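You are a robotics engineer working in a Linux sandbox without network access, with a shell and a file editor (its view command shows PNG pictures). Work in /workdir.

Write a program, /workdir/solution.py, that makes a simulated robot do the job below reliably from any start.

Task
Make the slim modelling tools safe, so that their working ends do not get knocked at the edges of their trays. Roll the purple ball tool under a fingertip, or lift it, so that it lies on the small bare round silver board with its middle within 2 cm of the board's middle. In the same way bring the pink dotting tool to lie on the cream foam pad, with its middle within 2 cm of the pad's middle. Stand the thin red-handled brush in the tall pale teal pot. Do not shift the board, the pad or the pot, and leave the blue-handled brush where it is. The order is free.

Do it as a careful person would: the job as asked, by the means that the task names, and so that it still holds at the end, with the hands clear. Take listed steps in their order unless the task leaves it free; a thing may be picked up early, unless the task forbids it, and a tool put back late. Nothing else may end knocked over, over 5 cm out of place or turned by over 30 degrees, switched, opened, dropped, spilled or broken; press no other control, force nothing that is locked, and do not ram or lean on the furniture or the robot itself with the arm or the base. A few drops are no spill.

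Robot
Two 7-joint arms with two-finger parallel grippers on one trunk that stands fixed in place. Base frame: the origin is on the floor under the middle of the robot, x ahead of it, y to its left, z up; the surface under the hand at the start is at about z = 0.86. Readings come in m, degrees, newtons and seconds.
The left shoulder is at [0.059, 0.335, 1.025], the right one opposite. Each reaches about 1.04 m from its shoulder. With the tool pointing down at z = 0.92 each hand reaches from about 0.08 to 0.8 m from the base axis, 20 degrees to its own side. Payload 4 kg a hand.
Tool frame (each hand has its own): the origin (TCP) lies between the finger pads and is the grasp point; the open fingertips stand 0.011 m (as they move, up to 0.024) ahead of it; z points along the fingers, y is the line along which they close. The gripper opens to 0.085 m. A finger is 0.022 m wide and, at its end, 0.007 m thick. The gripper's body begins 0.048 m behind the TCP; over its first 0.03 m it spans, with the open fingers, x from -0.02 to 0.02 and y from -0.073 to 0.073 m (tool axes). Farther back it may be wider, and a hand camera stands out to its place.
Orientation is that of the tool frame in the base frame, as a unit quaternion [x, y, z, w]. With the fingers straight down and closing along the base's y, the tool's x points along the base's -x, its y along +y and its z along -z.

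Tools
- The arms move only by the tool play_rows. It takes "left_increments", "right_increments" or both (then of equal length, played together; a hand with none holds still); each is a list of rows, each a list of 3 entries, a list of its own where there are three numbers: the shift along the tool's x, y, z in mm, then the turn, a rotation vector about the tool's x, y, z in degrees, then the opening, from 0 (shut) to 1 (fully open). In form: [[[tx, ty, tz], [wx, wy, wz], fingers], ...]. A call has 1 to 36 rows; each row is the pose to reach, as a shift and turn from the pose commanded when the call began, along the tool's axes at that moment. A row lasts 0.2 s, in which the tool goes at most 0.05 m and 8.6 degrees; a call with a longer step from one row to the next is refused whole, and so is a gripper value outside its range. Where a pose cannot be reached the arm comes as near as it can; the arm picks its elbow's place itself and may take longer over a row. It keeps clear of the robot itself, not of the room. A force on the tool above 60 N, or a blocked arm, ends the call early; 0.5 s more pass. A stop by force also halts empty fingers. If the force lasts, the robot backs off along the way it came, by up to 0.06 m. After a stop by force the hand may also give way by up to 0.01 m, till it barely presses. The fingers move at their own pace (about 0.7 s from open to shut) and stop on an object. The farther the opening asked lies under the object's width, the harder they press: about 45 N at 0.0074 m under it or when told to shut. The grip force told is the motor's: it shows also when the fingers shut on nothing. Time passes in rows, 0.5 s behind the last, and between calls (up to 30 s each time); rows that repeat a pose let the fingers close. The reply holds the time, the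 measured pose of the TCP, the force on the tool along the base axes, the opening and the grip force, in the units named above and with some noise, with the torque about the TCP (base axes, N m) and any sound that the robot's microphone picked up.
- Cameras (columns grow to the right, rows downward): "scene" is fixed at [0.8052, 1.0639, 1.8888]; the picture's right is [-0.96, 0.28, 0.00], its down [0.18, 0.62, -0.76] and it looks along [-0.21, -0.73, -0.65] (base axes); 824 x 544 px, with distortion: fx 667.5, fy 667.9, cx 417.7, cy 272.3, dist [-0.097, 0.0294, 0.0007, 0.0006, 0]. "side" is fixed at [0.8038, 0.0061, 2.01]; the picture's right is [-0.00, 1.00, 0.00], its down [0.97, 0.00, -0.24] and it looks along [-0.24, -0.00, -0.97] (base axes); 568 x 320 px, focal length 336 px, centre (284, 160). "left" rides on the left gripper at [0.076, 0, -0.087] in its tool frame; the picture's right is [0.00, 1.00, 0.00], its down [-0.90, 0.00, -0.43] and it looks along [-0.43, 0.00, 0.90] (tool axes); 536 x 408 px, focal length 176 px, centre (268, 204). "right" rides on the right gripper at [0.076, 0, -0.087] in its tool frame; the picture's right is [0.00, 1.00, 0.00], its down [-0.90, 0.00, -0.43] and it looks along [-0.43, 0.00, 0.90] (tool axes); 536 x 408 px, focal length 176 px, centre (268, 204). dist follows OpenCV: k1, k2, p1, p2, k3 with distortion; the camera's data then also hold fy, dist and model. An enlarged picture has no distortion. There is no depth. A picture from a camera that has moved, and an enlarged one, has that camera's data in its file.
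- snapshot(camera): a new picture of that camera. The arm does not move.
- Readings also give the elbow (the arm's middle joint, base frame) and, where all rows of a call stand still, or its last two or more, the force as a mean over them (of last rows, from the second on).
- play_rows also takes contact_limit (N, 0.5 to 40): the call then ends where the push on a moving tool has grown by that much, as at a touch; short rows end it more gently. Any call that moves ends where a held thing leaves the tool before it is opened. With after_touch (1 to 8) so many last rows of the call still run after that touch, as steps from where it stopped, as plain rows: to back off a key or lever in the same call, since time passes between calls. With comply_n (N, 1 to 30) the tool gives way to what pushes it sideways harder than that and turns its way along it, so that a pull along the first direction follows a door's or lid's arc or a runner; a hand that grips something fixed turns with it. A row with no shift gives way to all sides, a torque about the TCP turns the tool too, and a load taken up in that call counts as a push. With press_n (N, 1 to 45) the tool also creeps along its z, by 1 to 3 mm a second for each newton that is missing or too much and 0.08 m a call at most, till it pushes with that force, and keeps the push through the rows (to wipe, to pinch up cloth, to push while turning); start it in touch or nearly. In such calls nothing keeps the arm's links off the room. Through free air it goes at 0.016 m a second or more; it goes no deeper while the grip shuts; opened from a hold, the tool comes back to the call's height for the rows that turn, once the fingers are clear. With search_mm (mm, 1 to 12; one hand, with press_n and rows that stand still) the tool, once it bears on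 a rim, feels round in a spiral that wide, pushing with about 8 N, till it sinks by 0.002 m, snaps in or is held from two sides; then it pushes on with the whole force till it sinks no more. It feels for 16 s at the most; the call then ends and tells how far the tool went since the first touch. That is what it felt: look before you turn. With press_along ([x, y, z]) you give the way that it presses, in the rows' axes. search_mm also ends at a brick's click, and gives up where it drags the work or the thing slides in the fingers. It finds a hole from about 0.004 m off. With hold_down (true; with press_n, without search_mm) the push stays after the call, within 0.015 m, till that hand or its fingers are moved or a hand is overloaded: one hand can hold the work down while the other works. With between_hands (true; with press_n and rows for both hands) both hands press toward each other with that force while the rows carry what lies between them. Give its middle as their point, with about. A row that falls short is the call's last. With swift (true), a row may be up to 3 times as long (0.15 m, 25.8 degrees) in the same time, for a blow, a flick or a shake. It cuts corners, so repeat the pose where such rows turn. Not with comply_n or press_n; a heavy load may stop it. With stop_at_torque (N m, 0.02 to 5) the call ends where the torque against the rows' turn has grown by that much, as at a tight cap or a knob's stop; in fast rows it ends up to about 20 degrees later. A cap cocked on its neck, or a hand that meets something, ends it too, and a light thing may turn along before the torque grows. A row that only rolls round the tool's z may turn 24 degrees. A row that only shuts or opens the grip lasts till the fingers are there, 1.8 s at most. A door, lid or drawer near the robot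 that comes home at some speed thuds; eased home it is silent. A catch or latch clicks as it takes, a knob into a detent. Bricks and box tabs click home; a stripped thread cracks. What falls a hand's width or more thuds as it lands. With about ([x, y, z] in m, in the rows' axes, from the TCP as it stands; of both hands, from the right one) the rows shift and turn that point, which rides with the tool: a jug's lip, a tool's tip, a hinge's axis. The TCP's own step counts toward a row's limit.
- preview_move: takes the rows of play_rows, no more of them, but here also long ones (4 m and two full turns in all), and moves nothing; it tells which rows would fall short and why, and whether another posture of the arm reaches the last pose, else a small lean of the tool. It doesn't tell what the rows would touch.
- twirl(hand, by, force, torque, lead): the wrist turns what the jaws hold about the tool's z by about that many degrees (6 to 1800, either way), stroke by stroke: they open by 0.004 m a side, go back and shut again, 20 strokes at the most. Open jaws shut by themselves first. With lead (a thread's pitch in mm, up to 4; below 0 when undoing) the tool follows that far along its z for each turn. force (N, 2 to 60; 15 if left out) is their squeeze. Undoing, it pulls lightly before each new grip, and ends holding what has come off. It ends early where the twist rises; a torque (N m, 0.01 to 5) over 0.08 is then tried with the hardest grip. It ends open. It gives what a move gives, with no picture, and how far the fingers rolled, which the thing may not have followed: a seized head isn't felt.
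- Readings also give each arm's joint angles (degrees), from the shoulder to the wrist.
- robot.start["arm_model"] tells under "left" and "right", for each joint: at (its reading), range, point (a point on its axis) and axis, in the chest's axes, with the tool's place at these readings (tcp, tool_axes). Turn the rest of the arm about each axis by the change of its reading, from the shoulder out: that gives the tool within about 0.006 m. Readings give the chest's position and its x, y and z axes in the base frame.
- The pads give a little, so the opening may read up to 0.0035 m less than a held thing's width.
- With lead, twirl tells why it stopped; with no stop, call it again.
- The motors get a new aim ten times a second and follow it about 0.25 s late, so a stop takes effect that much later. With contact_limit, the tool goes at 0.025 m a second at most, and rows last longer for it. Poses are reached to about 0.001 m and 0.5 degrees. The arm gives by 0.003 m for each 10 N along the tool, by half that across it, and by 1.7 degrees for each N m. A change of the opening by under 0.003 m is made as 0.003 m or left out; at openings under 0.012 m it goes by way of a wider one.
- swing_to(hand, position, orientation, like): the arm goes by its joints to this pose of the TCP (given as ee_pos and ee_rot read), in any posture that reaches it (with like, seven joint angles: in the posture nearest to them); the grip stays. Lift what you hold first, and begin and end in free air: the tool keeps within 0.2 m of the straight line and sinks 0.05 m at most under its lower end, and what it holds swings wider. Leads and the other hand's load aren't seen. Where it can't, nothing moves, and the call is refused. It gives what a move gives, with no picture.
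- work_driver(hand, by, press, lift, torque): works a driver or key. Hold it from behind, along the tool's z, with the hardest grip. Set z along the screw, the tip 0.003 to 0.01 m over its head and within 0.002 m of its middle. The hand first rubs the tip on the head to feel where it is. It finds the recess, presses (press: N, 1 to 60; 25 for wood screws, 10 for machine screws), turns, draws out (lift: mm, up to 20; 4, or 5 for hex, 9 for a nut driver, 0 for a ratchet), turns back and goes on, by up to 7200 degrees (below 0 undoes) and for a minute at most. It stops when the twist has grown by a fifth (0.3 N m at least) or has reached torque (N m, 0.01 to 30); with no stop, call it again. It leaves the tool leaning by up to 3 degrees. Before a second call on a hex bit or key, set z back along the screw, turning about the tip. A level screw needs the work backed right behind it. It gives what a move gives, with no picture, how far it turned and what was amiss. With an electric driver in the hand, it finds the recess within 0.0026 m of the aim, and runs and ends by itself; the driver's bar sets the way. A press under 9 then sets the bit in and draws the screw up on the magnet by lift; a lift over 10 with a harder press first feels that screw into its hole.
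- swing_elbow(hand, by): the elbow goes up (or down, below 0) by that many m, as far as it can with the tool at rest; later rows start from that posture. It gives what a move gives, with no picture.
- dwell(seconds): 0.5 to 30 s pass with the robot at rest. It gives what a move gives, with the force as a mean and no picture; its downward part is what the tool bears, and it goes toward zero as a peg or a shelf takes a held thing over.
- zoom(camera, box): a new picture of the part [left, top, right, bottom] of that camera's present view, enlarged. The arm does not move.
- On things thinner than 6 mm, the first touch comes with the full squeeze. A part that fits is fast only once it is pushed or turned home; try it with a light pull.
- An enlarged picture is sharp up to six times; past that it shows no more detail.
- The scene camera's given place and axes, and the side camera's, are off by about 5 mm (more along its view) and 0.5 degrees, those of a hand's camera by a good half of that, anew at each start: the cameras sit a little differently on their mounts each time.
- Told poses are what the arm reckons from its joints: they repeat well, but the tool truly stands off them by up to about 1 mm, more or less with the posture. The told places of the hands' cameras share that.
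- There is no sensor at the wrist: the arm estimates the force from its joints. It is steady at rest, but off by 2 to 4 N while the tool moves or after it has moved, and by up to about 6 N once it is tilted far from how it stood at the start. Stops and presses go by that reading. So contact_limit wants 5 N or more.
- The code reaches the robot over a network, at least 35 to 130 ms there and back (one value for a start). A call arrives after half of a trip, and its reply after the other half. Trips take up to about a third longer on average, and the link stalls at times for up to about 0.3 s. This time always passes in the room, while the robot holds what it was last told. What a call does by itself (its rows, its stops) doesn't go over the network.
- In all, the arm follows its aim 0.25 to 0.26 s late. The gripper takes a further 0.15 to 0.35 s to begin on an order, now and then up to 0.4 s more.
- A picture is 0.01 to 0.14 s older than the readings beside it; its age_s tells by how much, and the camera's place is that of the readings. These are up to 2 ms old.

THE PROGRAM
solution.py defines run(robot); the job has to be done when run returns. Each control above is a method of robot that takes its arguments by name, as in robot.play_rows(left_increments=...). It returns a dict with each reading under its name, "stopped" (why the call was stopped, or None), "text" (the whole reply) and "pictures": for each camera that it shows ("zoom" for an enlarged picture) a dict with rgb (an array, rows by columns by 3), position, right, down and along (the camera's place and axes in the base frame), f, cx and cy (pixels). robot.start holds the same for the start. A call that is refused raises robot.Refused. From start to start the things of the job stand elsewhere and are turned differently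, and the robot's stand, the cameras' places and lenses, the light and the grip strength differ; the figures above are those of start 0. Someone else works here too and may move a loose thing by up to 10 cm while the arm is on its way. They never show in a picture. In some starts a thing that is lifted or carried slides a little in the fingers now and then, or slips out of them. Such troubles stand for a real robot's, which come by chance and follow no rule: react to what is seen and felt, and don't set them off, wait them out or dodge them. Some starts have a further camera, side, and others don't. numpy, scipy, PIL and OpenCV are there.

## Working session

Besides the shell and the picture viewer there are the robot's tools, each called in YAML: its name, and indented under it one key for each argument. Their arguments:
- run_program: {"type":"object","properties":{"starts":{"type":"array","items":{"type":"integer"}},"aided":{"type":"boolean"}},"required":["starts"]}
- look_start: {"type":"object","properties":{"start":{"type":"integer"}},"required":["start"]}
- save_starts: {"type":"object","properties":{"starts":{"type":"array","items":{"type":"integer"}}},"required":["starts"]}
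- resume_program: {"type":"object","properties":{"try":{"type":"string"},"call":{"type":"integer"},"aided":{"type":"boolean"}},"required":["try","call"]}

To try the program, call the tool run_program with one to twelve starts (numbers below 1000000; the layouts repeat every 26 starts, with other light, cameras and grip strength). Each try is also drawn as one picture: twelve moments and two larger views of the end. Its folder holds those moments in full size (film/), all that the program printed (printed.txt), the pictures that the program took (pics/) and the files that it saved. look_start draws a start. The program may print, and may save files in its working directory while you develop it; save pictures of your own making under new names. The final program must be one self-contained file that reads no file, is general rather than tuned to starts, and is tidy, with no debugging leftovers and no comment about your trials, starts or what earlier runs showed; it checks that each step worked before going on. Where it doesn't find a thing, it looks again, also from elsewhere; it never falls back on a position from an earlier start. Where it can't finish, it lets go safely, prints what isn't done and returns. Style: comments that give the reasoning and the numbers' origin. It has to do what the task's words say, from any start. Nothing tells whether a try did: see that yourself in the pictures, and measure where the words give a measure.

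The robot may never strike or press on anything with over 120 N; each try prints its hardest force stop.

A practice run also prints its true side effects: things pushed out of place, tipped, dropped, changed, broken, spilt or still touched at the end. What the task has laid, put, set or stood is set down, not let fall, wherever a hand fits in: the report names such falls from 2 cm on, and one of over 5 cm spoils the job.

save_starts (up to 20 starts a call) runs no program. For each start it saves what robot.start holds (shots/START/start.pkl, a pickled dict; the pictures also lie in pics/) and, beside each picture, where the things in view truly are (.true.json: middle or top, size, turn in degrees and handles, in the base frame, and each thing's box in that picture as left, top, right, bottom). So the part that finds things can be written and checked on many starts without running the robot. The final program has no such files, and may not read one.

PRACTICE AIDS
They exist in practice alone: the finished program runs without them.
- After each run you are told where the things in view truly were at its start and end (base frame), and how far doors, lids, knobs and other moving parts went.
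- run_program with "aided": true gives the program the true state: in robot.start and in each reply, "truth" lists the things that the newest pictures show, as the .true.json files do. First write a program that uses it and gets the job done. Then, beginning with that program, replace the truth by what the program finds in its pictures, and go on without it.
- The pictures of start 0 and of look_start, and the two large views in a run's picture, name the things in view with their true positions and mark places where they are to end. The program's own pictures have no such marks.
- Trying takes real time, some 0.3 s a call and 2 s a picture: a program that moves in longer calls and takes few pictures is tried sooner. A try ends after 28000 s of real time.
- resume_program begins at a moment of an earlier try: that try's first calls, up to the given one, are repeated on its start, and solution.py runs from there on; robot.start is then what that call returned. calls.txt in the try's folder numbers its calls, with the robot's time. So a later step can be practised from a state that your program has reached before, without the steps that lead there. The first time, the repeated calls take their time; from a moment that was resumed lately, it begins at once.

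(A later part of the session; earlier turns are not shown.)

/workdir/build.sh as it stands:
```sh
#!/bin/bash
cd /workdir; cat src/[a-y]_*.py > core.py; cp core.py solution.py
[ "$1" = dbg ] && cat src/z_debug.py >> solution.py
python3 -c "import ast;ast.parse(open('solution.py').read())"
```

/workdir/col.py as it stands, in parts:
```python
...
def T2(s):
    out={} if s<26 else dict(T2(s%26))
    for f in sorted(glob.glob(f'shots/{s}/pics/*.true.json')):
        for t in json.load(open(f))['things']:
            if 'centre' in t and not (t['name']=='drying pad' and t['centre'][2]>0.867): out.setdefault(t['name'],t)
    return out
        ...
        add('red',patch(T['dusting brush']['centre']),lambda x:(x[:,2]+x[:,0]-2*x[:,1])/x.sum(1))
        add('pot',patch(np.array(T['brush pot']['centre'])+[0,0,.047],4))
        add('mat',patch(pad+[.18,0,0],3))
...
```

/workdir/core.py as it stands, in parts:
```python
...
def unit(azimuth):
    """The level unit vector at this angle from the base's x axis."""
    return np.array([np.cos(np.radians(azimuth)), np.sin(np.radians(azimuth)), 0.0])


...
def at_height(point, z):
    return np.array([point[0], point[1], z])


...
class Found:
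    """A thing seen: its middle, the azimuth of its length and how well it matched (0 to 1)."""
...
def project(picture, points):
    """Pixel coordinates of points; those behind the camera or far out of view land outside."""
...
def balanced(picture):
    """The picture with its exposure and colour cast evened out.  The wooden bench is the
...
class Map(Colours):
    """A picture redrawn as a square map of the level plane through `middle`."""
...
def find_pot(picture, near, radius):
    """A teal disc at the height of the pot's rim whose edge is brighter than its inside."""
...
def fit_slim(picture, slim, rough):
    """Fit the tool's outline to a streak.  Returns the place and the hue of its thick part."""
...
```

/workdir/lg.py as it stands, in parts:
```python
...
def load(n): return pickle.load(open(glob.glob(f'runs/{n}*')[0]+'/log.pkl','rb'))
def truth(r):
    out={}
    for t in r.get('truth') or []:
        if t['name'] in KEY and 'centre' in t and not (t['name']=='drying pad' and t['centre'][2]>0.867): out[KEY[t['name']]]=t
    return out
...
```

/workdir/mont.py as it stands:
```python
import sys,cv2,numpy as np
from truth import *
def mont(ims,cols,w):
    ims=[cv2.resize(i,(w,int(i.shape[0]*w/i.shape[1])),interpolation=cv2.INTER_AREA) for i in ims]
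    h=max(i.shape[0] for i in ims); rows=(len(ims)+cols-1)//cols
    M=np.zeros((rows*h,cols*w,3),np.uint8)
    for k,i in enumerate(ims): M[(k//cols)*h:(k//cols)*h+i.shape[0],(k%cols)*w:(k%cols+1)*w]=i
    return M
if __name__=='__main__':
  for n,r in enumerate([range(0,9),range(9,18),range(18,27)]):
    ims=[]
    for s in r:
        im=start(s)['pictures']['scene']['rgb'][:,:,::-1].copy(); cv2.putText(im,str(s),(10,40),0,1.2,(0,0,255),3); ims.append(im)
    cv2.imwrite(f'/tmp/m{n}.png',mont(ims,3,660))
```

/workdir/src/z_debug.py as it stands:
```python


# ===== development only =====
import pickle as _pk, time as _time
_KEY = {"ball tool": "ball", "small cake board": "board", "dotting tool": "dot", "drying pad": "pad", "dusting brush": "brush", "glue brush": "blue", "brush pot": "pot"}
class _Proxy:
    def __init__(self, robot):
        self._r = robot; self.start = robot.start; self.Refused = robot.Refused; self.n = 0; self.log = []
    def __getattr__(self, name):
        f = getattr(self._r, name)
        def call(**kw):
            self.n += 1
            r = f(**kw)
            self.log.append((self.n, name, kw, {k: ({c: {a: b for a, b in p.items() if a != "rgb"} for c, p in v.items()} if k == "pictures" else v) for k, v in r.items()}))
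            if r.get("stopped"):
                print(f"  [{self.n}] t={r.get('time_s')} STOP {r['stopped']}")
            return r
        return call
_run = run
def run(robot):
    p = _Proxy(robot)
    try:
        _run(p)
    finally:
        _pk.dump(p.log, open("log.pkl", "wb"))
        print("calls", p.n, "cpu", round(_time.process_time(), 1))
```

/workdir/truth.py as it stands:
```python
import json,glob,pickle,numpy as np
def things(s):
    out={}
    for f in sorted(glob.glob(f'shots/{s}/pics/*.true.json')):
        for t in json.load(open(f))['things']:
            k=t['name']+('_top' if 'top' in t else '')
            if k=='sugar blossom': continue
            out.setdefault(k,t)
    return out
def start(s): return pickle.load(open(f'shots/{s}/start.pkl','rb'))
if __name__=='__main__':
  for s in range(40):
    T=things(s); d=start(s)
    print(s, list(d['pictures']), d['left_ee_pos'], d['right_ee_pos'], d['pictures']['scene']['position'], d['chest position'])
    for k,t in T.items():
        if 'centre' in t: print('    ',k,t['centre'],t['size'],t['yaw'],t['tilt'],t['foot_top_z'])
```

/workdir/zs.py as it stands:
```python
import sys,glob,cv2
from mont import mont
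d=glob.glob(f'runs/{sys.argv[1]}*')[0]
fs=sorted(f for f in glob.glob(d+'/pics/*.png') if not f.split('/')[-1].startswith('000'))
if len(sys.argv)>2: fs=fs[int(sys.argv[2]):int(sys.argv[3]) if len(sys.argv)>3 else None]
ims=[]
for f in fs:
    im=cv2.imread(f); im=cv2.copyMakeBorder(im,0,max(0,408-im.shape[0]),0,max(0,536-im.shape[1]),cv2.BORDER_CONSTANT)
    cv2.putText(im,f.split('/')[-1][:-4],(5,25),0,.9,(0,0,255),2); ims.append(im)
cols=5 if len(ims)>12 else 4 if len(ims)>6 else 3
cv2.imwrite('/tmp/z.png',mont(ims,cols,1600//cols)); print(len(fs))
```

```bash
cd /workdir && sed -i "s|def load(n): .*|def rundir(n): return (glob.glob(f'runs/{n}') or glob.glob(f'runs/{n}*'))[0]\ndef load(n): return pickle.load(open(rundir(n)+'/log.pkl','rb'))|" lg.py && sed -i "s|^d=glob.*|from lg import rundir; d=rundir(sys.argv[1])|" zs.py && for s in 12 9; do echo == $s; python3 lg.py 008_start$s 8 42 | cut -c1-200; done; python3 lg.py 008_start12 82 95 all | cut -c1-200; for s in 1 8 11; do echo == $s; python3 lg.py 008_start$s 50 63 | cut -c1-200; done
```

```text
== 12
 12 play_ l t34.1 p[0.4452 0.3406 0.8967] w0.0283 F[-0.2, -0.8, -0.9] feel
 13 play_ l t35.7 p[0.4453 0.3407 0.8968] w0.0097 F[-0.2, -1.0, -0.5] | ball ((0.444, 0.344, 0.877), -78.0, 1)
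 14 play_ l t37.0 p[0.4456 0.3402 0.927 ] w0.0097 F[1.0, 0.6, -1.5] | ball ((0.444, 0.343, 0.907), -78.0, 1)
 15 play_ l t38.2 p[0.4072 0.3352 0.9268] w0.0097 F[0.8, -0.2, -1.2] | ball ((0.406, 0.339, 0.906), -77.0, 1)
 16 zoom l | ball ((0.406, 0.339, 0.907), -77.0, 1)
 17 play_ l t41.4 p[0.4078 0.3354 0.8973] w0.0097 F[-0.1, -2.1, 1.4] feel | ball ((0.406, 0.339, 0.877), -77.0, 1)
 18 play_ l t43.0 p[0.4079 0.3363 0.8968] w0.0221 F[-0.2, -1.6, -1.2] | ball ((0.41, 0.34, 0.877), -77.0, 15) | board ((0.41, 0.335, 0.866), -78.0, 0)
 30 play_ l t67.8 p[ 0.4057 -0.0215  0.8967] w0.0281 F[-0.5, -1.0, 0.2] feel
 31 play_ l t69.4 p[ 0.4059 -0.0215  0.897 ] w0.0097 F[-0.3, -0.8, 0.7] | dot ((0.405, -0.02, 0.877), -90.0, 19) | pad ((0.456, -0.02, 0.866), -90.0, 0)
 32 play_ l t70.7 p[ 0.4064 -0.0215  0.9267] w0.0097 F[0.2, -0.3, -1.6] | dot ((0.406, -0.02, 0.907), -90.0, 19)
 33 play_ l t72.1 p[ 0.4539 -0.0167  0.9266] w0.0097 F[-0.3, -0.8, -1.5] | dot ((0.453, -0.016, 0.907), -90.0, 19)
 35 play_ l t75.1 p[ 0.454  -0.0175  0.8971] w0.0097 F[0.7, 0.2, -0.7] feel | dot ((0.453, -0.017, 0.877), -90.0, 19)
 36 play_ l t76.9 p[ 0.454  -0.0176  0.8973] w0.0221 F[0.8, -0.1, -0.5] | dot ((0.454, -0.017, 0.877), -90.0, 27)
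== 9
 15 play_ l t41.4 p[0.5315 0.2798 0.8968] w0.0285 F[1.0, -1.4, 1.5] feel
 16 play_ l t43.2 p[0.5315 0.2798 0.8968] w0.0095 F[0.9, -1.4, 1.5] | ball ((0.531, 0.28, 0.877), -39.0, 2)
 17 play_ l t44.5 p[0.5314 0.2799 0.9272] w0.0095 F[2.3, -0.4, -0.3] | ball ((0.531, 0.28, 0.907), -39.0, 2)
 18 play_ l t45.9 p[0.506  0.2451 0.9268] w0.0095 F[1.0, -0.5, -0.9] | ball ((0.505, 0.245, 0.907), -39.0, 2)
 19 zoom l | ball ((0.506, 0.245, 0.907), -39.0, 2)
 20 play_ l t49.1 p[0.5073 0.245  0.8976] w0.0095 F[0.2, -2.2, 3.1] feel | ball ((0.506, 0.245, 0.878), -39.0, 2)
 21 play_ l t51.2 p[0.5074 0.2452 0.8963] w0.022 F[0.5, -2.1, 1.1] | ball ((0.505, 0.243, 0.877), -39.0, 4) | board ((0.504, 0.245, 0.866), -39.0, 0)
 33 play_ l t74.2 p[ 0.4549 -0.0024  0.8972] w0.028 F[0.8, -2.9, 2.0] feel
 34 play_ l t76.0 p[ 0.4549 -0.0024  0.8972] w0.0095 F[0.8, -2.9, 2.0] | dot ((0.455, -0.005, 0.877), -90.0, 2)
 35 play_ l t77.2 p[ 0.4552 -0.003   0.927 ] w0.0095 F[2.1, -2.4, -0.1] | dot ((0.455, -0.006, 0.907), -90.0, 2)
 36 play_ l t78.7 p[0.5018 0.0305 0.9267] w0.0095 F[-0.1, -2.9, 0.7] | dot ((0.501, 0.028, 0.906), -90.0, 2)
 38 play_ l t81.7 p[0.5009 0.0296 0.8972] w0.0095 F[0.6, -1.0, 1.7] feel | dot ((0.501, 0.027, 0.877), -90.0, 2)
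 39 play_ l t83.3 p[0.5009 0.0296 0.8972] w0.022 F[0.6, -1.1, 1.4] | dot ((0.5, 0.027, 0.877), -90.0, 9)
 82 zoom r
 83 play_ r t170.2 p[ 0.402  -0.3493  1.0056] w0.0304 F[-4.6, -0.4, -2.5] | brush ((0.398, -0.34, 0.962), 108.0, 55)
 84 play_ r t171.4 p[ 0.4102 -0.3823  1.0556] w0.0304 F[-1.5, -1.2, -0.7]
 85 zoom r
 86 play_ r t172.8 p[ 0.3991 -0.398   1.0994] w0.0304 F[-2.8, -1.3, -1.4]
 87 snaps s
 88 snaps s
 89 play_ r t180.9 p[ 0.3982 -0.3984  1.1026] w0.0304 F[-3.3, -1.3, -2.6]
 90 play_ r t182.6 p[ 0.3983 -0.3985  1.1025] w0.0205 F[-3.3, -1.3, -2.6]
 91 play_ r t183.4 p[ 0.398  -0.3989  1.104 ] w0.0205 F[-3.3, -1.4, -2.3]
== 1
 53 play_ r t105.4 p[ 0.6511 -0.3631  0.89  ] w0.0189 F[-1.3, 3.3, 4.0] feel
 54 play_ r t107.0 p[ 0.6509 -0.3648  0.8876] w0.0081 F[-0.5, 1.4, 0.1] | brush ((0.696, -0.365, 0.865), -180.0, 2)
 55 play_ r t108.2 p[ 0.6509 -0.3652  0.9174] w0.0081 F[-1.1, -0.7, -1.5] | brush ((0.696, -0.365, 0.895), -180.0, 2)
 56 play_ r t112.0 p[ 0.392  -0.214   0.9167] w0.0 F[-0.1, -1.5, 0.3] STOP stopped in row 16 (right hand): the held thing left the tool; the commanded pose is now the measured one | brush ((0.438, -0.
== 8
 53 play_ r t105.6 p[ 0.7959 -0.2953  0.8863] w0.0192 F[-0.6, -0.7, 2.1] feel
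 54 play_ r t107.1 p[ 0.7959 -0.2953  0.8863] w0.0084 F[-0.5, -0.6, 2.2] | brush ((0.79, -0.295, 0.865), 1.0, 1)
 55 play_ r t108.3 p[ 0.7955 -0.2957  0.916 ] w0.0084 F[-1.1, -0.4, 0.4] | brush ((0.79, -0.295, 0.895), 1.0, 1)
 56 play_ r t110.3 p[ 0.7406 -0.2998  1.0342] w0.0 F[-1.0, 1.9, -0.3] STOP stopped in row 7 (right hand): the held thing left the tool; the commanded pose is now the measured one | brush ((0.761, -0.3
== 11
 58 play_ r t107.8 p[ 0.6517 -0.3413  0.8875] w0.0196 F[-2.1, -0.9, -0.1] feel
 59 play_ r t109.4 p[ 0.6517 -0.3413  0.8875] w0.0063 F[-2.1, -0.9, -0.1] | brush ((0.689, -0.34, 0.865), 2.0, 4)
 60 play_ r t110.7 p[ 0.6517 -0.3413  0.9175] w0.0 F[-1.1, -0.5, -0.1] STOP stopped in row 3 (right hand): the held thing left the tool; the commanded pose is now the measured one | brush ((0.683, -0.
```

```bash
cd /workdir && for s in 1 8 11; do echo == $s; python3 lg.py 008_start$s 55 80 | sed 's/STOP stopped in/STOP/; s/; the commanded pose is now the measured one//' | cut -c1-220; done; python3 zs.py 008_start1 7 19
```

```text
== 1
 55 play_ r t108.2 p[ 0.6509 -0.3652  0.9174] w0.0081 F[-1.1, -0.7, -1.5] | brush ((0.696, -0.365, 0.895), -180.0, 2)
 56 play_ r t112.0 p[ 0.392  -0.214   0.9167] w0.0 F[-0.1, -1.5, 0.3] STOP row 16 (right hand): the held thing left the tool | brush ((0.438, -0.24, 0.865), 151.0, 0)
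 76 play_ r t146.8 p[ 0.4162 -0.2285  0.8871] w0.0201 F[-0.3, -1.6, 1.5] feel
 77 play_ r t148.6 p[ 0.4162 -0.2285  0.8871] w0.0093 F[-0.3, -1.5, 1.5] | brush ((0.438, -0.24, 0.865), 151.0, 1)
 78 play_ r t149.8 p[ 0.4156 -0.2278  0.918 ] w0.0093 F[-0.1, -0.8, 0.3] | brush ((0.437, -0.24, 0.895), 151.0, 0)
 79 play_ r t152.6 p[ 0.4168 -0.2277  1.1097] w0.0087 F[-1.4, -0.7, 0.0] | brush ((0.437, -0.238, 1.087), 151.0, 1)
 80 play_ r t156.7 p[ 0.4855 -0.3917  1.1188] w0.0087 F[2.6, 1.1, -1.0] | brush ((0.484, -0.381, 1.089), 96.0, 64)
== 8
 55 play_ r t108.3 p[ 0.7955 -0.2957  0.916 ] w0.0084 F[-1.1, -0.4, 0.4] | brush ((0.79, -0.295, 0.895), 1.0, 1)
 56 play_ r t110.3 p[ 0.7406 -0.2998  1.0342] w0.0 F[-1.0, 1.9, -0.3] STOP row 7 (right hand): the held thing left the tool | brush ((0.761, -0.305, 0.864), 0.0, 72)
 71 play_ r t130.7 p[ 0.7317 -0.3051  0.8849] w0.0199 F[-0.2, 1.0, 1.9] feel
 72 play_ r t132.5 p[ 0.7316 -0.3051  0.885 ] w0.0072 F[-0.3, 1.1, 1.8] | brush ((0.761, -0.306, 0.864), 0.0, 71)
 73 play_ r t133.6 p[ 0.732  -0.3046  0.9148] w0.0072 F[-1.2, 1.6, 0.8] | brush ((0.761, -0.305, 0.894), 0.0, 70)
 74 play_ r t136.6 p[ 0.6494 -0.3104  1.1101] w0.0072 F[0.9, 0.2, -0.2] | brush ((0.679, -0.311, 1.09), 0.0, 71)
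 75 play_ r t141.8 p[ 0.584  -0.5537  1.1106] w0.0072 F[-0.6, 2.3, 0.4] | brush ((0.569, -0.578, 1.09), -118.0, 71)
 76 play_ r t144.5 p[ 0.5829 -0.5531  0.9146] w0.0072 F[-0.3, 0.4, 2.3] | brush ((0.568, -0.578, 0.894), -119.0, 71)
 77 play_ r t147.3 p[ 0.5833 -0.5537  0.8851] w0.0072 F[-1.0, 1.4, 2.7] feel | brush ((0.568, -0.578, 0.865), -119.0, 70)
 78 play_ r t148.8 p[ 0.5833 -0.5537  0.8851] w0.0192 F[-1.1, 1.5, 2.5] | brush ((0.568, -0.578, 0.864), -119.0, 72)
== 11
 58 play_ r t107.8 p[ 0.6517 -0.3413  0.8875] w0.0196 F[-2.1, -0.9, -0.1] feel
 59 play_ r t109.4 p[ 0.6517 -0.3413  0.8875] w0.0063 F[-2.1, -0.9, -0.1] | brush ((0.689, -0.34, 0.865), 2.0, 4)
 60 play_ r t110.7 p[ 0.6517 -0.3413  0.9175] w0.0 F[-1.1, -0.5, -0.1] STOP row 3 (right hand): the held thing left the tool | brush ((0.683, -0.343, 0.865), 2.0, 18)
 75 play_ r t130.0 p[ 0.6455 -0.3435  0.8872] w0.0199 F[-2.3, 1.4, 0.1] feel
 76 play_ r t131.5 p[ 0.6455 -0.3435  0.8872] w0.0063 F[-2.2, 1.3, 0.1] | brush ((0.683, -0.343, 0.865), 2.0, 16)
 77 play_ r t132.7 p[ 0.6456 -0.3433  0.9172] w0.0063 F[-2.2, -1.2, -1.3] | brush ((0.683, -0.343, 0.895), 2.0, 16)
 78 play_ r t133.8 p[ 0.6727 -0.316   0.9167] w0.0063 F[-1.8, -0.4, -0.8] | brush ((0.71, -0.316, 0.895), 2.0, 16)
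 79 play_ r t136.6 p[ 0.6729 -0.3161  1.1104] w0.0063 F[-1.5, -0.6, -0.1] | brush ((0.71, -0.316, 1.088), 2.0, 16)
 80 play_ r t141.3 p[ 0.4845 -0.2336  1.1101] w0.0063 F[-3.5, -1.9, -0.9] | brush ((0.475, -0.27, 1.086), -104.0, 16)
12
```

View /tmp/z.png

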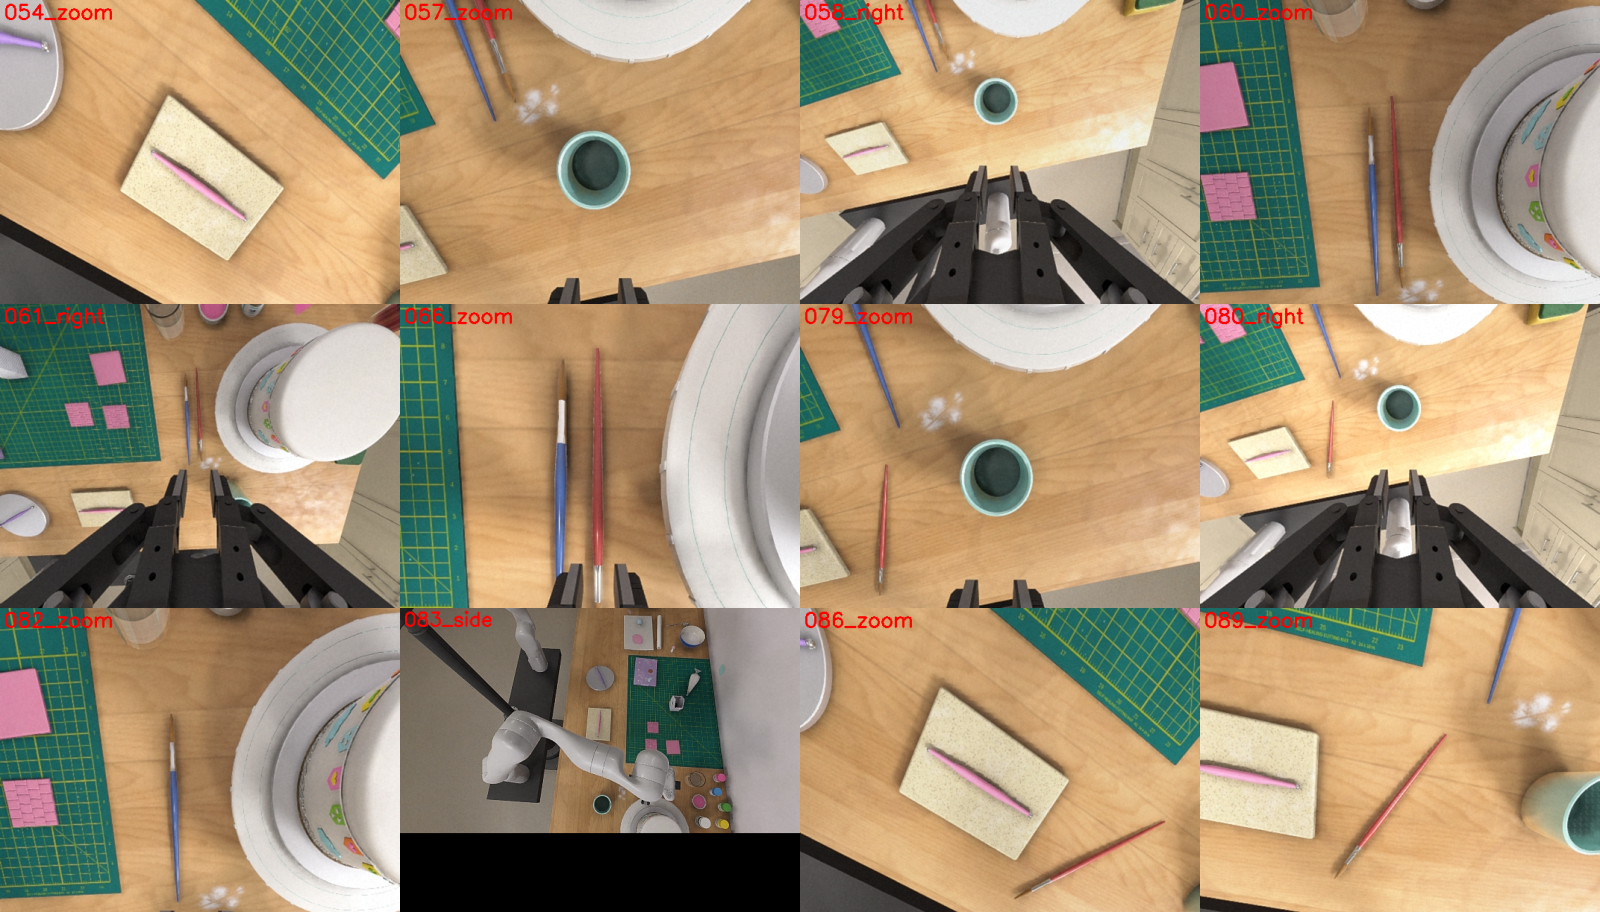

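```bash
cd /workdir && python3 - <<'E'
from lg import *
L=load('008_start12')
for n,name,kw,r in L:
    if name=='swing_to' or (n>=66 and name=='play_rows'):
        print(n,name,kw.get('hand'),r['right_ee_pos'],r['right_joint angles'],r['right_elbow'], r['left_joint angles'] if name=='swing_to' else '')
print(L[85][3]['text'][:700])
import glob
for d in sorted(glob.glob('runs/008*')):
    L=load(d[5:]); print(d,[ (kw['hand'][0],[round(a) for a in r[kw['hand']+'_joint angles']]) for n,name,kw,r in L if name=='swing_to'][:2], [n for n,name,kw,r in L if name=='swing_to'])
E
```

```text
2 swing_to left [0.4169, -0.1928, 1.1255] [-21.7, 16.7, -58.3, 80.3, 14.0, 90.7, 144.6] [0.1638, -0.3801, 1.4289] [-16.0, 0.0, 0.6, 85.7, 0.1, 94.5, 16.8]
4 swing_to right [0.3598, -0.4186, 1.1597] [-15.3, 0.0, 1.6, 85.7, -0.2, 94.5, 16.9] [0.059, -0.3351, 1.4461] [-16.0, 0.0, 0.6, 85.7, 0.1, 94.5, 16.8]
42 swing_to left [0.36, -0.4184, 1.1597] [-15.2, 0.0, 1.6, 85.7, -0.2, 94.5, 16.9] [0.059, -0.3351, 1.4461] [-8.0, -0.4, 9.0, 85.9, -0.2, 94.4, 16.9]
68 play_rows None [0.3855, -0.2518, 1.1101] [-20.9, 5.1, -37.5, 90.6, 3.2, 85.7, -2.7] [0.089, -0.3479, 1.4439] 
69 play_rows None [0.3008, -0.1088, 1.1091] [-53.3, -32.6, -81.9, 94.3, -3.3, 81.6, -74.1] [-0.087, -0.1502, 1.3758] 
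70 play_rows None [0.3764, -0.1836, 0.9261] [-79.5, -35.6, -103.6, 120.4, -8.2, 41.3, -68.7] [0.0011, -0.0869, 1.363] 
72 play_rows None [0.3842, -0.1899, 0.9081] [-84.0, -36.7, -106.7, 121.5, -10.3, 37.9, -66.8] [0.019, -0.077, 1.3591] 
73 play_rows None [0.3924, -0.1988, 0.8875] [-88.2, -38.6, -110.1, 123.4, -12.4, 32.9, -64.9] [0.038, -0.064, 1.35] 
74 play_rows None [0.3924, -0.1987, 0.8876] [-88.2, -38.6, -110.1, 123.4, -12.4, 32.9, -64.9] [0.038, -0.064, 1.35] 
75 play_rows None [0.3929, -0.1984, 0.9183] [-84.4, -36.1, -105.0, 121.0, -9.8, 38.3, -65.1] [0.022, -0.08, 1.3609] 
76 play_rows None [0.3923, -0.1995, 1.1092] [-66.7, -23.1, -84.5, 98.2, 4.2, 70.6, -65.9] [-0.0178, -0.1769, 1.4089] 
77 play_rows None [0.3951, -0.3186, 1.1182] [-160.3, -25.2, -111.3, 85.5, -39.5, 115.6, -29.3] [0.2289, -0.2551, 1.4032] 
78 play_rows None [0.3945, -0.3195, 1.1182] [-160.3, -25.1, -111.3, 85.6, -39.4, 115.6, -29.1] [0.2289, -0.2551, 1.4032] 
80 play_rows None [0.3938, -0.3186, 1.074] [-159.6, -27.6, -110.7, 92.0, -39.9, 109.9, -24.8] [0.2429, -0.2469, 1.395] 
81 play_rows None [0.402, -0.3493, 1.0056] [-167.1, -34.0, -114.7, 96.7, -41.5, 103.2, -15.2] [0.2911, -0.2621, 1.37] 
83 play_rows None [0.402, -0.3493, 1.0056] [-167.1, -34.0, -114.7, 96.7, -41.5, 103.2, -15.2] [0.2911, -0.2621, 1.37] 
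84 play_rows None [0.4102, -0.3823, 1.0556] [-172.2, -33.8, -113.9, 86.6, -40.2, 112.4, -16.5] [0.2951, -0.2839, 1.3711] 
86 play_rows None [0.3991, -0.398, 1.0994] [-175.2, -30.3, -114.9, 81.2, -37.6, 117.4, -18.5] [0.2751, -0.2971, 1.385] 
89 play_rows None [0.3982, -0.3984, 1.1026] [-175.2, -30.1, -114.8, 80.9, -37.4, 117.8, -18.5] [0.274, -0.298, 1.386] 
90 play_rows None [0.3983, -0.3985, 1.1025] [-175.2, -30.1, -114.8, 80.9, -37.4, 117.8, -18.5] [0.274, -0.298, 1.386] 
91 play_rows None [0.398, -0.3989, 1.104] [-175.3, -30.0, -114.7, 80.7, -37.4, 118.1, -18.6] [0.274, -0.298, 1.386] 
time_s: 172.8
left_ee_pos: [0.3599, 0.4194, 1.16]
left_ee_rot: [1.0, 0.0, 0.0, 0.001]
left_wrist_force: [0.5, -0.6, -1.6]
left_moment: [-0.03, 0.24, -0.14]
left_width: 0.0221
left_finger_force: 0.0
left_joint angles: [-7.9, -0.3, 9.0, 85.9, -0.1, 94.4, 16.9]
left_elbow: [0.058, 0.335, 1.4458]
right_ee_pos: [0.3991, -0.398, 1.0994]
right_ee_rot: [0.757, -0.587, -0.226, -0.177]
right_wrist_force: [-2.8, -1.3, -1.4]
right_moment: [0.31, -0.32, -0.3]
right_width: 0.0304
right_finger_force: 0.0
right_joint angles: [-175.2, -30.3, -114.9, 81.2, -37.6, 117.4, -18.5]
right_elbow: [0.2751, -0.2971, 1.385]
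right hand out of reach, approached as far as the arm can: row 3 (row 3: joint 1, 6 at its end (
runs/008_start1 [('l', [0, -1, 16, 86, 0, 94, 17]), ('r', [-23, 0, -6, 86, 0, 94, 17])] [2, 3, 23, 93]
runs/008_start10 [('l', [-3, 0, 14, 86, 0, 94, 17]), ('r', [11, -1, 26, 87, 0, 94, 14])] [2, 3, 23, 91]
runs/008_start11 [('l', [-20, 0, -3, 86, 0, 94, 17]), ('r', [-12, 0, 4, 86, 0, 94, 17])] [2, 4, 8, 46, 114]
runs/008_start12 [('l', [-16, 0, 1, 86, 0, 94, 17]), ('r', [-15, 0, 2, 86, 0, 94, 17])] [2, 4, 42]
runs/008_start2 [('l', [-4, 0, 13, 86, 0, 94, 17]), ('r', [7, -1, 23, 86, 0, 95, 16])] [1, 2, 22, 42, 50, 79]
runs/008_start3 [('l', [0, 0, 16, 86, 0, 94, 16]), ('r', [-19, 0, -2, 86, 0, 94, 17])] [2, 4, 24, 90]
runs/008_start4 [('l', [-17, 0, 0, 86, 0, 94, 17]), ('r', [-14, 0, 3, 86, 0, 94, 17])] [2, 4, 42, 91]
runs/008_start5 [('l', [3, -1, 20, 86, 0, 94, 17]), ('r', [-16, 0, 1, 86, 0, 94, 17])] [1, 3, 23, 68]
runs/008_start6 [('l', [-13, 0, 4, 86, 0, 94, 17]), ('r', [8, -1, 22, 87, 0, 94, 15])] [2, 3, 41, 90]
runs/008_start7 [('l', [-5, 0, 12, 86, 0, 94, 17]), ('r', [10, -1, 24, 87, 1, 94, 14])] [2, 4, 8, 43, 47, 54]
runs/008_start8 [('l', [-11, 0, 6, 86, 0, 94, 17]), ('r', [-25, 0, -9, 86, 0, 94, 17])] [2, 3, 23, 109]
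runs/008_start9 [('l', [-14, 0, 3, 86, 0, 94, 17]), ('r', [11, -1, 27, 86, 0, 95, 16])] [2, 3, 7, 45, 93]
```

```bash
cd /workdir && python3 zs.py 008_start7 8 20; cat runs/008_start7/pics/0*_right.json | head -30 | tr -d '\n ' | cut -c1-600
```

```text
6
{"position":[0.3458,-0.342,1.1771],"right":[0.0009,1.0,-0.0005],"down":[0.9015,-0.0006,0.4327],"along":[0.4327,-0.0009,-0.9015],"f":176.0,"cx":268.0,"cy":204.0,"age_s":0.033}{"position":[0.5758,-0.4424,1.1948],"right":[-0.2252,-0.9743,-0.0018],"down":[-0.8783,0.2022,0.4332],"along":[-0.4217,0.0991,-0.9013],"f":176.0,"cx":268.0,"cy":204.0,"age_s":0.027}
```

View /tmp/z.png

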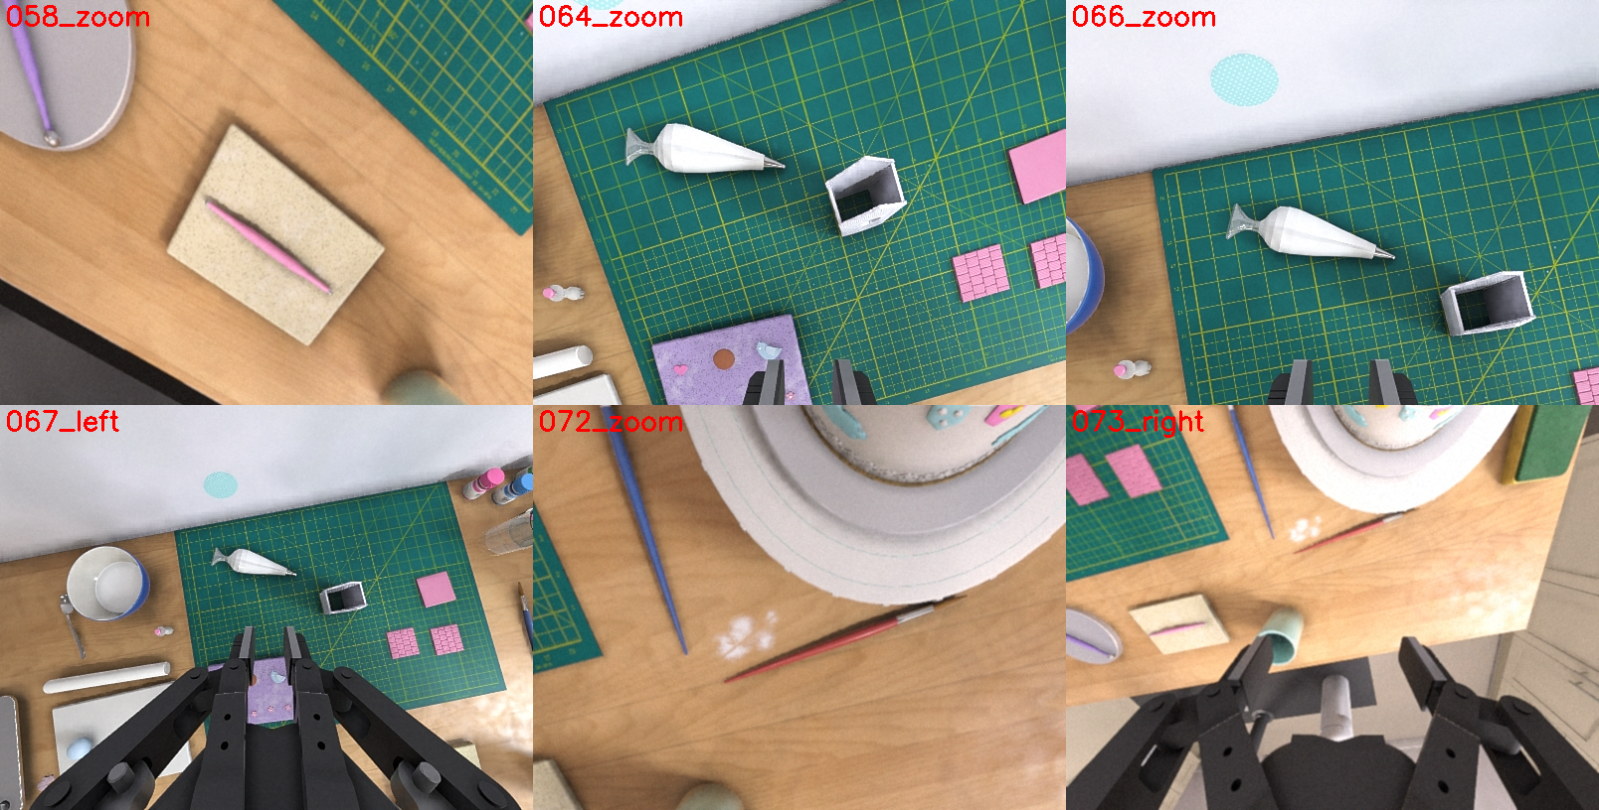

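```bash
cd /workdir && cat > data.py <<'E'
import glob,json,pickle,os,numpy as np,cv2
from lg import load,truth,rundir
def pics(run):
    """(call, kind, picture, truth dict, last reading) for each picture taken in an aided run"""
    d=rundir(run); L=load(run)
    fs=sorted(f for f in glob.glob(d+'/pics/*.png') if not os.path.basename(f).startswith('000'))
    T={}; last=None; k=0
    for n,name,kw,r in L:
        T={**T,**truth(r)}
        if name in('play_rows','swing_to'): last=r
        if 'pictures' in r and r['pictures']:
            p=dict(list(r['pictures'].values())[0]); p['rgb']=cv2.imread(fs[k])[:,:,::-1].copy(); k+=1
            yield n,name,kw,p,dict(T),last
def runs(pat): return sorted(os.path.basename(d) for d in glob.glob('runs/'+pat) if os.path.exists(d+'/log.pkl'))
E
cat > t_slim.py <<'E'
import sys,core as c,numpy as np
from data import *
from multiprocessing import Pool
def one(run):
    out=[]
    for n,name,kw,p,T,last in pics(run):
        if name!='zoom': continue
        p=c.balanced(p); z=last[kw['camera']+'_ee_pos'][2]
        for k in('ball','dot','brush','blue'):
            if k not in T or T[k]['centre'][2]>0.88: continue
            t=T[k]; mid=np.array(t['centre'])-(0.03*c.unit(t['yaw']) if k in('brush','blue') else 0)
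            e=c.project(p,mid+np.outer([-.07,.07],c.unit(t['yaw'])))
            if not((e>0).all() and (e<p['rgb'].shape[1::-1]).all()): continue
            row=[]
            for m in(c.BALL_TOOL,c.DOTTING_TOOL,c.BRUSH):
                best=max((c.fit_slim(p,m,c.Found(mid,t['yaw']+f,0)) for f in(0,180)),key=lambda r:r[0].score if r[0] else -1)
                row.append((best[0].score,best[1]) if best[0] else (0,0))
                if {'ball':c.BALL_TOOL,'dot':c.DOTTING_TOOL}.get(k,c.BRUSH) is m and best[0]:
                    d=best[0].middle-mid; err=(d@c.unit(t['yaw']),d@c.unit(t['yaw']+90))
            out.append((run,n,k,z>1.05,row,err))
    return out
if __name__=='__main__':
    R=sum(Pool(2).map(one,runs(sys.argv[1])),[])
    q=lambda a:np.percentile(a,[0,5,50,95,100]).round(3)
    for k,i in(('ball',0),('dot',1),('brush',2),('blue',2)):
        for hi in(True,False):
            X=[r for r in R if r[2]==k and r[3]==hi]
            if not X: continue
            print(k,'high' if hi else 'low',len(X),'hue',q([(r[4][i][1]-100)%360+100 for r in X]).round(),'own',q([r[4][i][0] for r in X]),'other-own',[q([r[4][j][0]-r[4][i][0] for r in X])[[0,2,4]].tolist() for j in range(3) if j!=i],'\n     along',(q([r[5][0] for r in X])*1000),'across',q([r[5][1]*1000 for r in X]).round(1))
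E
./build.sh dbg; time python3 t_slim.py '00[78]*'
```

```text
ball high 30 hue [265. 265. 269. 272. 273.] own [0.96  0.967 0.975 0.981 0.983] other-own [[-0.024, -0.001, 0.005], [-0.157, -0.11, -0.093]] 
     along [-3. -3.  1.  4.  4.] across [-3.9 -3.4 -0.6  2.3  2.8]
ball low 13 hue [266. 266. 270. 273. 274.] own [0.941 0.949 0.971 0.979 0.981] other-own [[-0.005, 0.005, 0.017], [-0.134, -0.124, -0.082]] 
     along [-2. -1.  1.  4.  4.] across [-3.6 -3.3 -0.6  1.1  1.4]
dot high 29 hue [325. 331. 333. 335. 337.] own [0.921 0.967 0.982 0.986 0.987] other-own [[-0.006, -0.003, 0.002], [-0.121, -0.117, -0.068]] 
     along [-4. -3. -1.  5.  7.] across [-6.  -2.4  0.   3.   4.6]
dot low 17 hue [332. 332. 335. 366. 388.] own [0.    0.191 0.977 0.987 0.988] other-own [[-0.014, -0.006, 0.007], [-0.129, -0.122, 0.042]] 
     along [-13.  -5.   0.   4.   5.] across [-3.  -2.5 -0.6  2.3  2.5]
brush high 43 hue [360. 362. 363. 365. 366.] own [0.936 0.945 0.98  0.988 0.991] other-own [[-0.146, -0.12, -0.045], [-0.13, -0.107, -0.035]] 
     along [-7. -3.  1.  4.  6.] across [-3.3 -2.4  0.2  2.8  3.1]
brush low 24 hue [362. 362. 363. 364. 364.] own [0.931 0.943 0.969 0.986 0.992] other-own [[-0.167, -0.15, -0.108], [-0.152, -0.135, -0.097]] 
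     along [-3. -2.  1.  3.  5.] across [-2.9 -1.4  0.1  1.4  3.2]
blue high 20 hue [220. 221. 223. 225. 225.] own [0.863 0.89  0.934 0.948 0.95 ] other-own [[-0.092, -0.081, -0.015], [-0.085, -0.079, -0.018]] 
     along [-4. -4.  3.  4.  5.] across [-5.9 -3.8 -0.3  0.8  1. ]
blue low 12 hue [220. 220. 221. 223. 223.] own [0.809 0.819 0.903 0.954 0.959] other-own [[-0.096, -0.044, 0.037], [-0.085, -0.041, 0.03]] 
     along [-3. -2.  0.  2.  2.] across [-4.  -3.  -0.6  0.6  0.6]
real	0m41.973s
user	1m18.239s
sys	0m0.590s
```

```bash
cd /workdir && cat > t_potfeat.py <<'E'
import sys,core as c,numpy as np,cv2
from data import *
from col import T2
from truth import start
from mont import mont
ims=[];F={}
def feat(p,pot,tag):
    u=c.project(p,c.at_height(pot,c.POT_RIM_Z))
    if not((u>25).all() and (u<np.array(p['rgb'].shape[1::-1])-25).all()): return
    p=c.balanced(p); f=c.find_pot(p,pot,0.03)
    if f is None: return
    top=c.Map(p,f.middle,0.06,0.001); r=top.off_middle
    rim=(r>.033)&(r<.036); w=(r>.022)&(r<.030); core=r<.02
    F.setdefault(tag,[]).append([np.median(top.red[rim]),np.median(top.yellow[rim]),np.median(top.light[rim]),np.median(top.red[w]),np.median(top.light[w]),np.median(top.red[core]),np.median(top.light[core])])
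    if len(F[tag])%5==1: ims.append((tag,np.clip(top.rgb,0,255).astype(np.uint8)[:,:,::-1].copy()))
for run in runs('00[78]*'):
    for n,name,kw,p,T,last in pics(run):
        if 'pot' in T and kw['camera'] in('left','right'): feat(p,T['pot']['centre'],name[:4]+('H' if p['along'][2]<-0.85 else 'T'))
for s in range(60):
    for cam,p in start(s)['pictures'].items(): feat(p,T2(s)['brush pot']['centre'],cam)
for k,v in F.items():
    v=np.array(v); print(k,len(v)); 
    for nm,col in zip('rimred rimyel rimlight wred wlight corered corelight'.split(),v.T): print('   ',nm,np.percentile(col,[0,5,50,95,100]).round(2),end='')
    print()
ims.sort(key=lambda x:x[0])
for t,i in ims: cv2.putText(i,t,(2,12),0,.45,(0,0,255),1)
cv2.imwrite('/tmp/z.png',mont([i for t,i in ims],12,121))
E
python3 t_potfeat.py
```

```text
zoomH 38
    rimred [-0.06 -0.06 -0.05 -0.04 -0.02]    rimyel [-0.01 -0.01  0.01  0.02  0.02]    rimlight [191.33 205.26 221.85 239.41 241.84]    wred [-0.11 -0.11 -0.09 -0.07 -0.06]    wlight [ 90.45  93.97 103.49 109.71 112.09]    corered [-0.12 -0.1  -0.07 -0.05 -0.04]    corelight [55.14 56.98 66.17 72.47 82.43]
snapH 42
    rimred [-0.05 -0.05 -0.04 -0.02 -0.02]    rimyel [-0.    0.    0.01  0.02  0.02]    rimlight [187.24 204.09 223.26 238.08 250.47]    wred [-0.13 -0.12 -0.1  -0.08 -0.07]    wlight [ 62.14  97.1  110.48 127.59 137.11]    corered [-0.13 -0.12 -0.09 -0.06  0.01]    corelight [ 55.96  64.56  72.87 113.58 124.26]
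zoomT 36
    rimred [-0.07 -0.06 -0.05 -0.02  0.  ]    rimyel [-0.   -0.    0.01  0.03  0.03]    rimlight [122.7  162.32 191.24 234.27 242.9 ]    wred [-0.11 -0.11 -0.1  -0.08 -0.05]    wlight [ 66.81  84.48  99.46 117.38 127.2 ]    corered [-0.12 -0.11 -0.1  -0.08 -0.05]    corelight [ 47.18  55.84  73.95  99.27 114.71]
scene 58
    rimred [-0.06 -0.05 -0.04 -0.02 -0.01]    rimyel [0.   0.01 0.03 0.04 0.05]    rimlight [170.79 179.75 206.86 236.42 250.33]    wred [-0.12 -0.11 -0.1  -0.08 -0.07]    wlight [ 56.79 103.29 118.49 131.51 166.91]    corered [-0.12 -0.12 -0.11 -0.09 -0.08]    corelight [ 54.23  66.36 104.33 125.2  187.2 ]
right 53
    rimred [-0.05 -0.04 -0.03 -0.02  0.  ]    rimyel [0.   0.   0.01 0.02 0.03]    rimlight [160.19 207.89 227.34 251.5  274.02]    wred [-0.12 -0.11 -0.1  -0.08 -0.06]    wlight [ 79.23  97.81 127.32 142.63 149.07]    corered [-0.13 -0.12 -0.1  -0.08 -0.03]    corelight [ 49.81  54.23 109.24 134.68 137.3 ]
side 55
    rimred [-0.05 -0.04 -0.03 -0.01 -0.  ]    rimyel [-0.    0.01  0.02  0.03  0.06]    rimlight [191.27 194.66 226.78 258.8  273.93]    wred [-0.12 -0.12 -0.11 -0.07 -0.07]    wlight [ 49.16  66.27 106.8  124.55 126.36]    corered [-0.13 -0.12 -0.11 -0.06 -0.06]    corelight [ 49.42  57.01  82.37  99.55 109.57]
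left 10
    rimred [-0.05 -0.05 -0.03 -0.03 -0.03]    rimyel [0.01 0.01 0.01 0.02 0.02]    rimlight [204.88 206.66 232.08 243.81 245.08]    wred [-0.11 -0.11 -0.1  -0.09 -0.09]    wlight [133.38 134.48 145.57 158.98 164.62]    corered [-0.12 -0.11 -0.11 -0.09 -0.09]    corelight [130.07 131.53 145.59 156.58 159.28]
```

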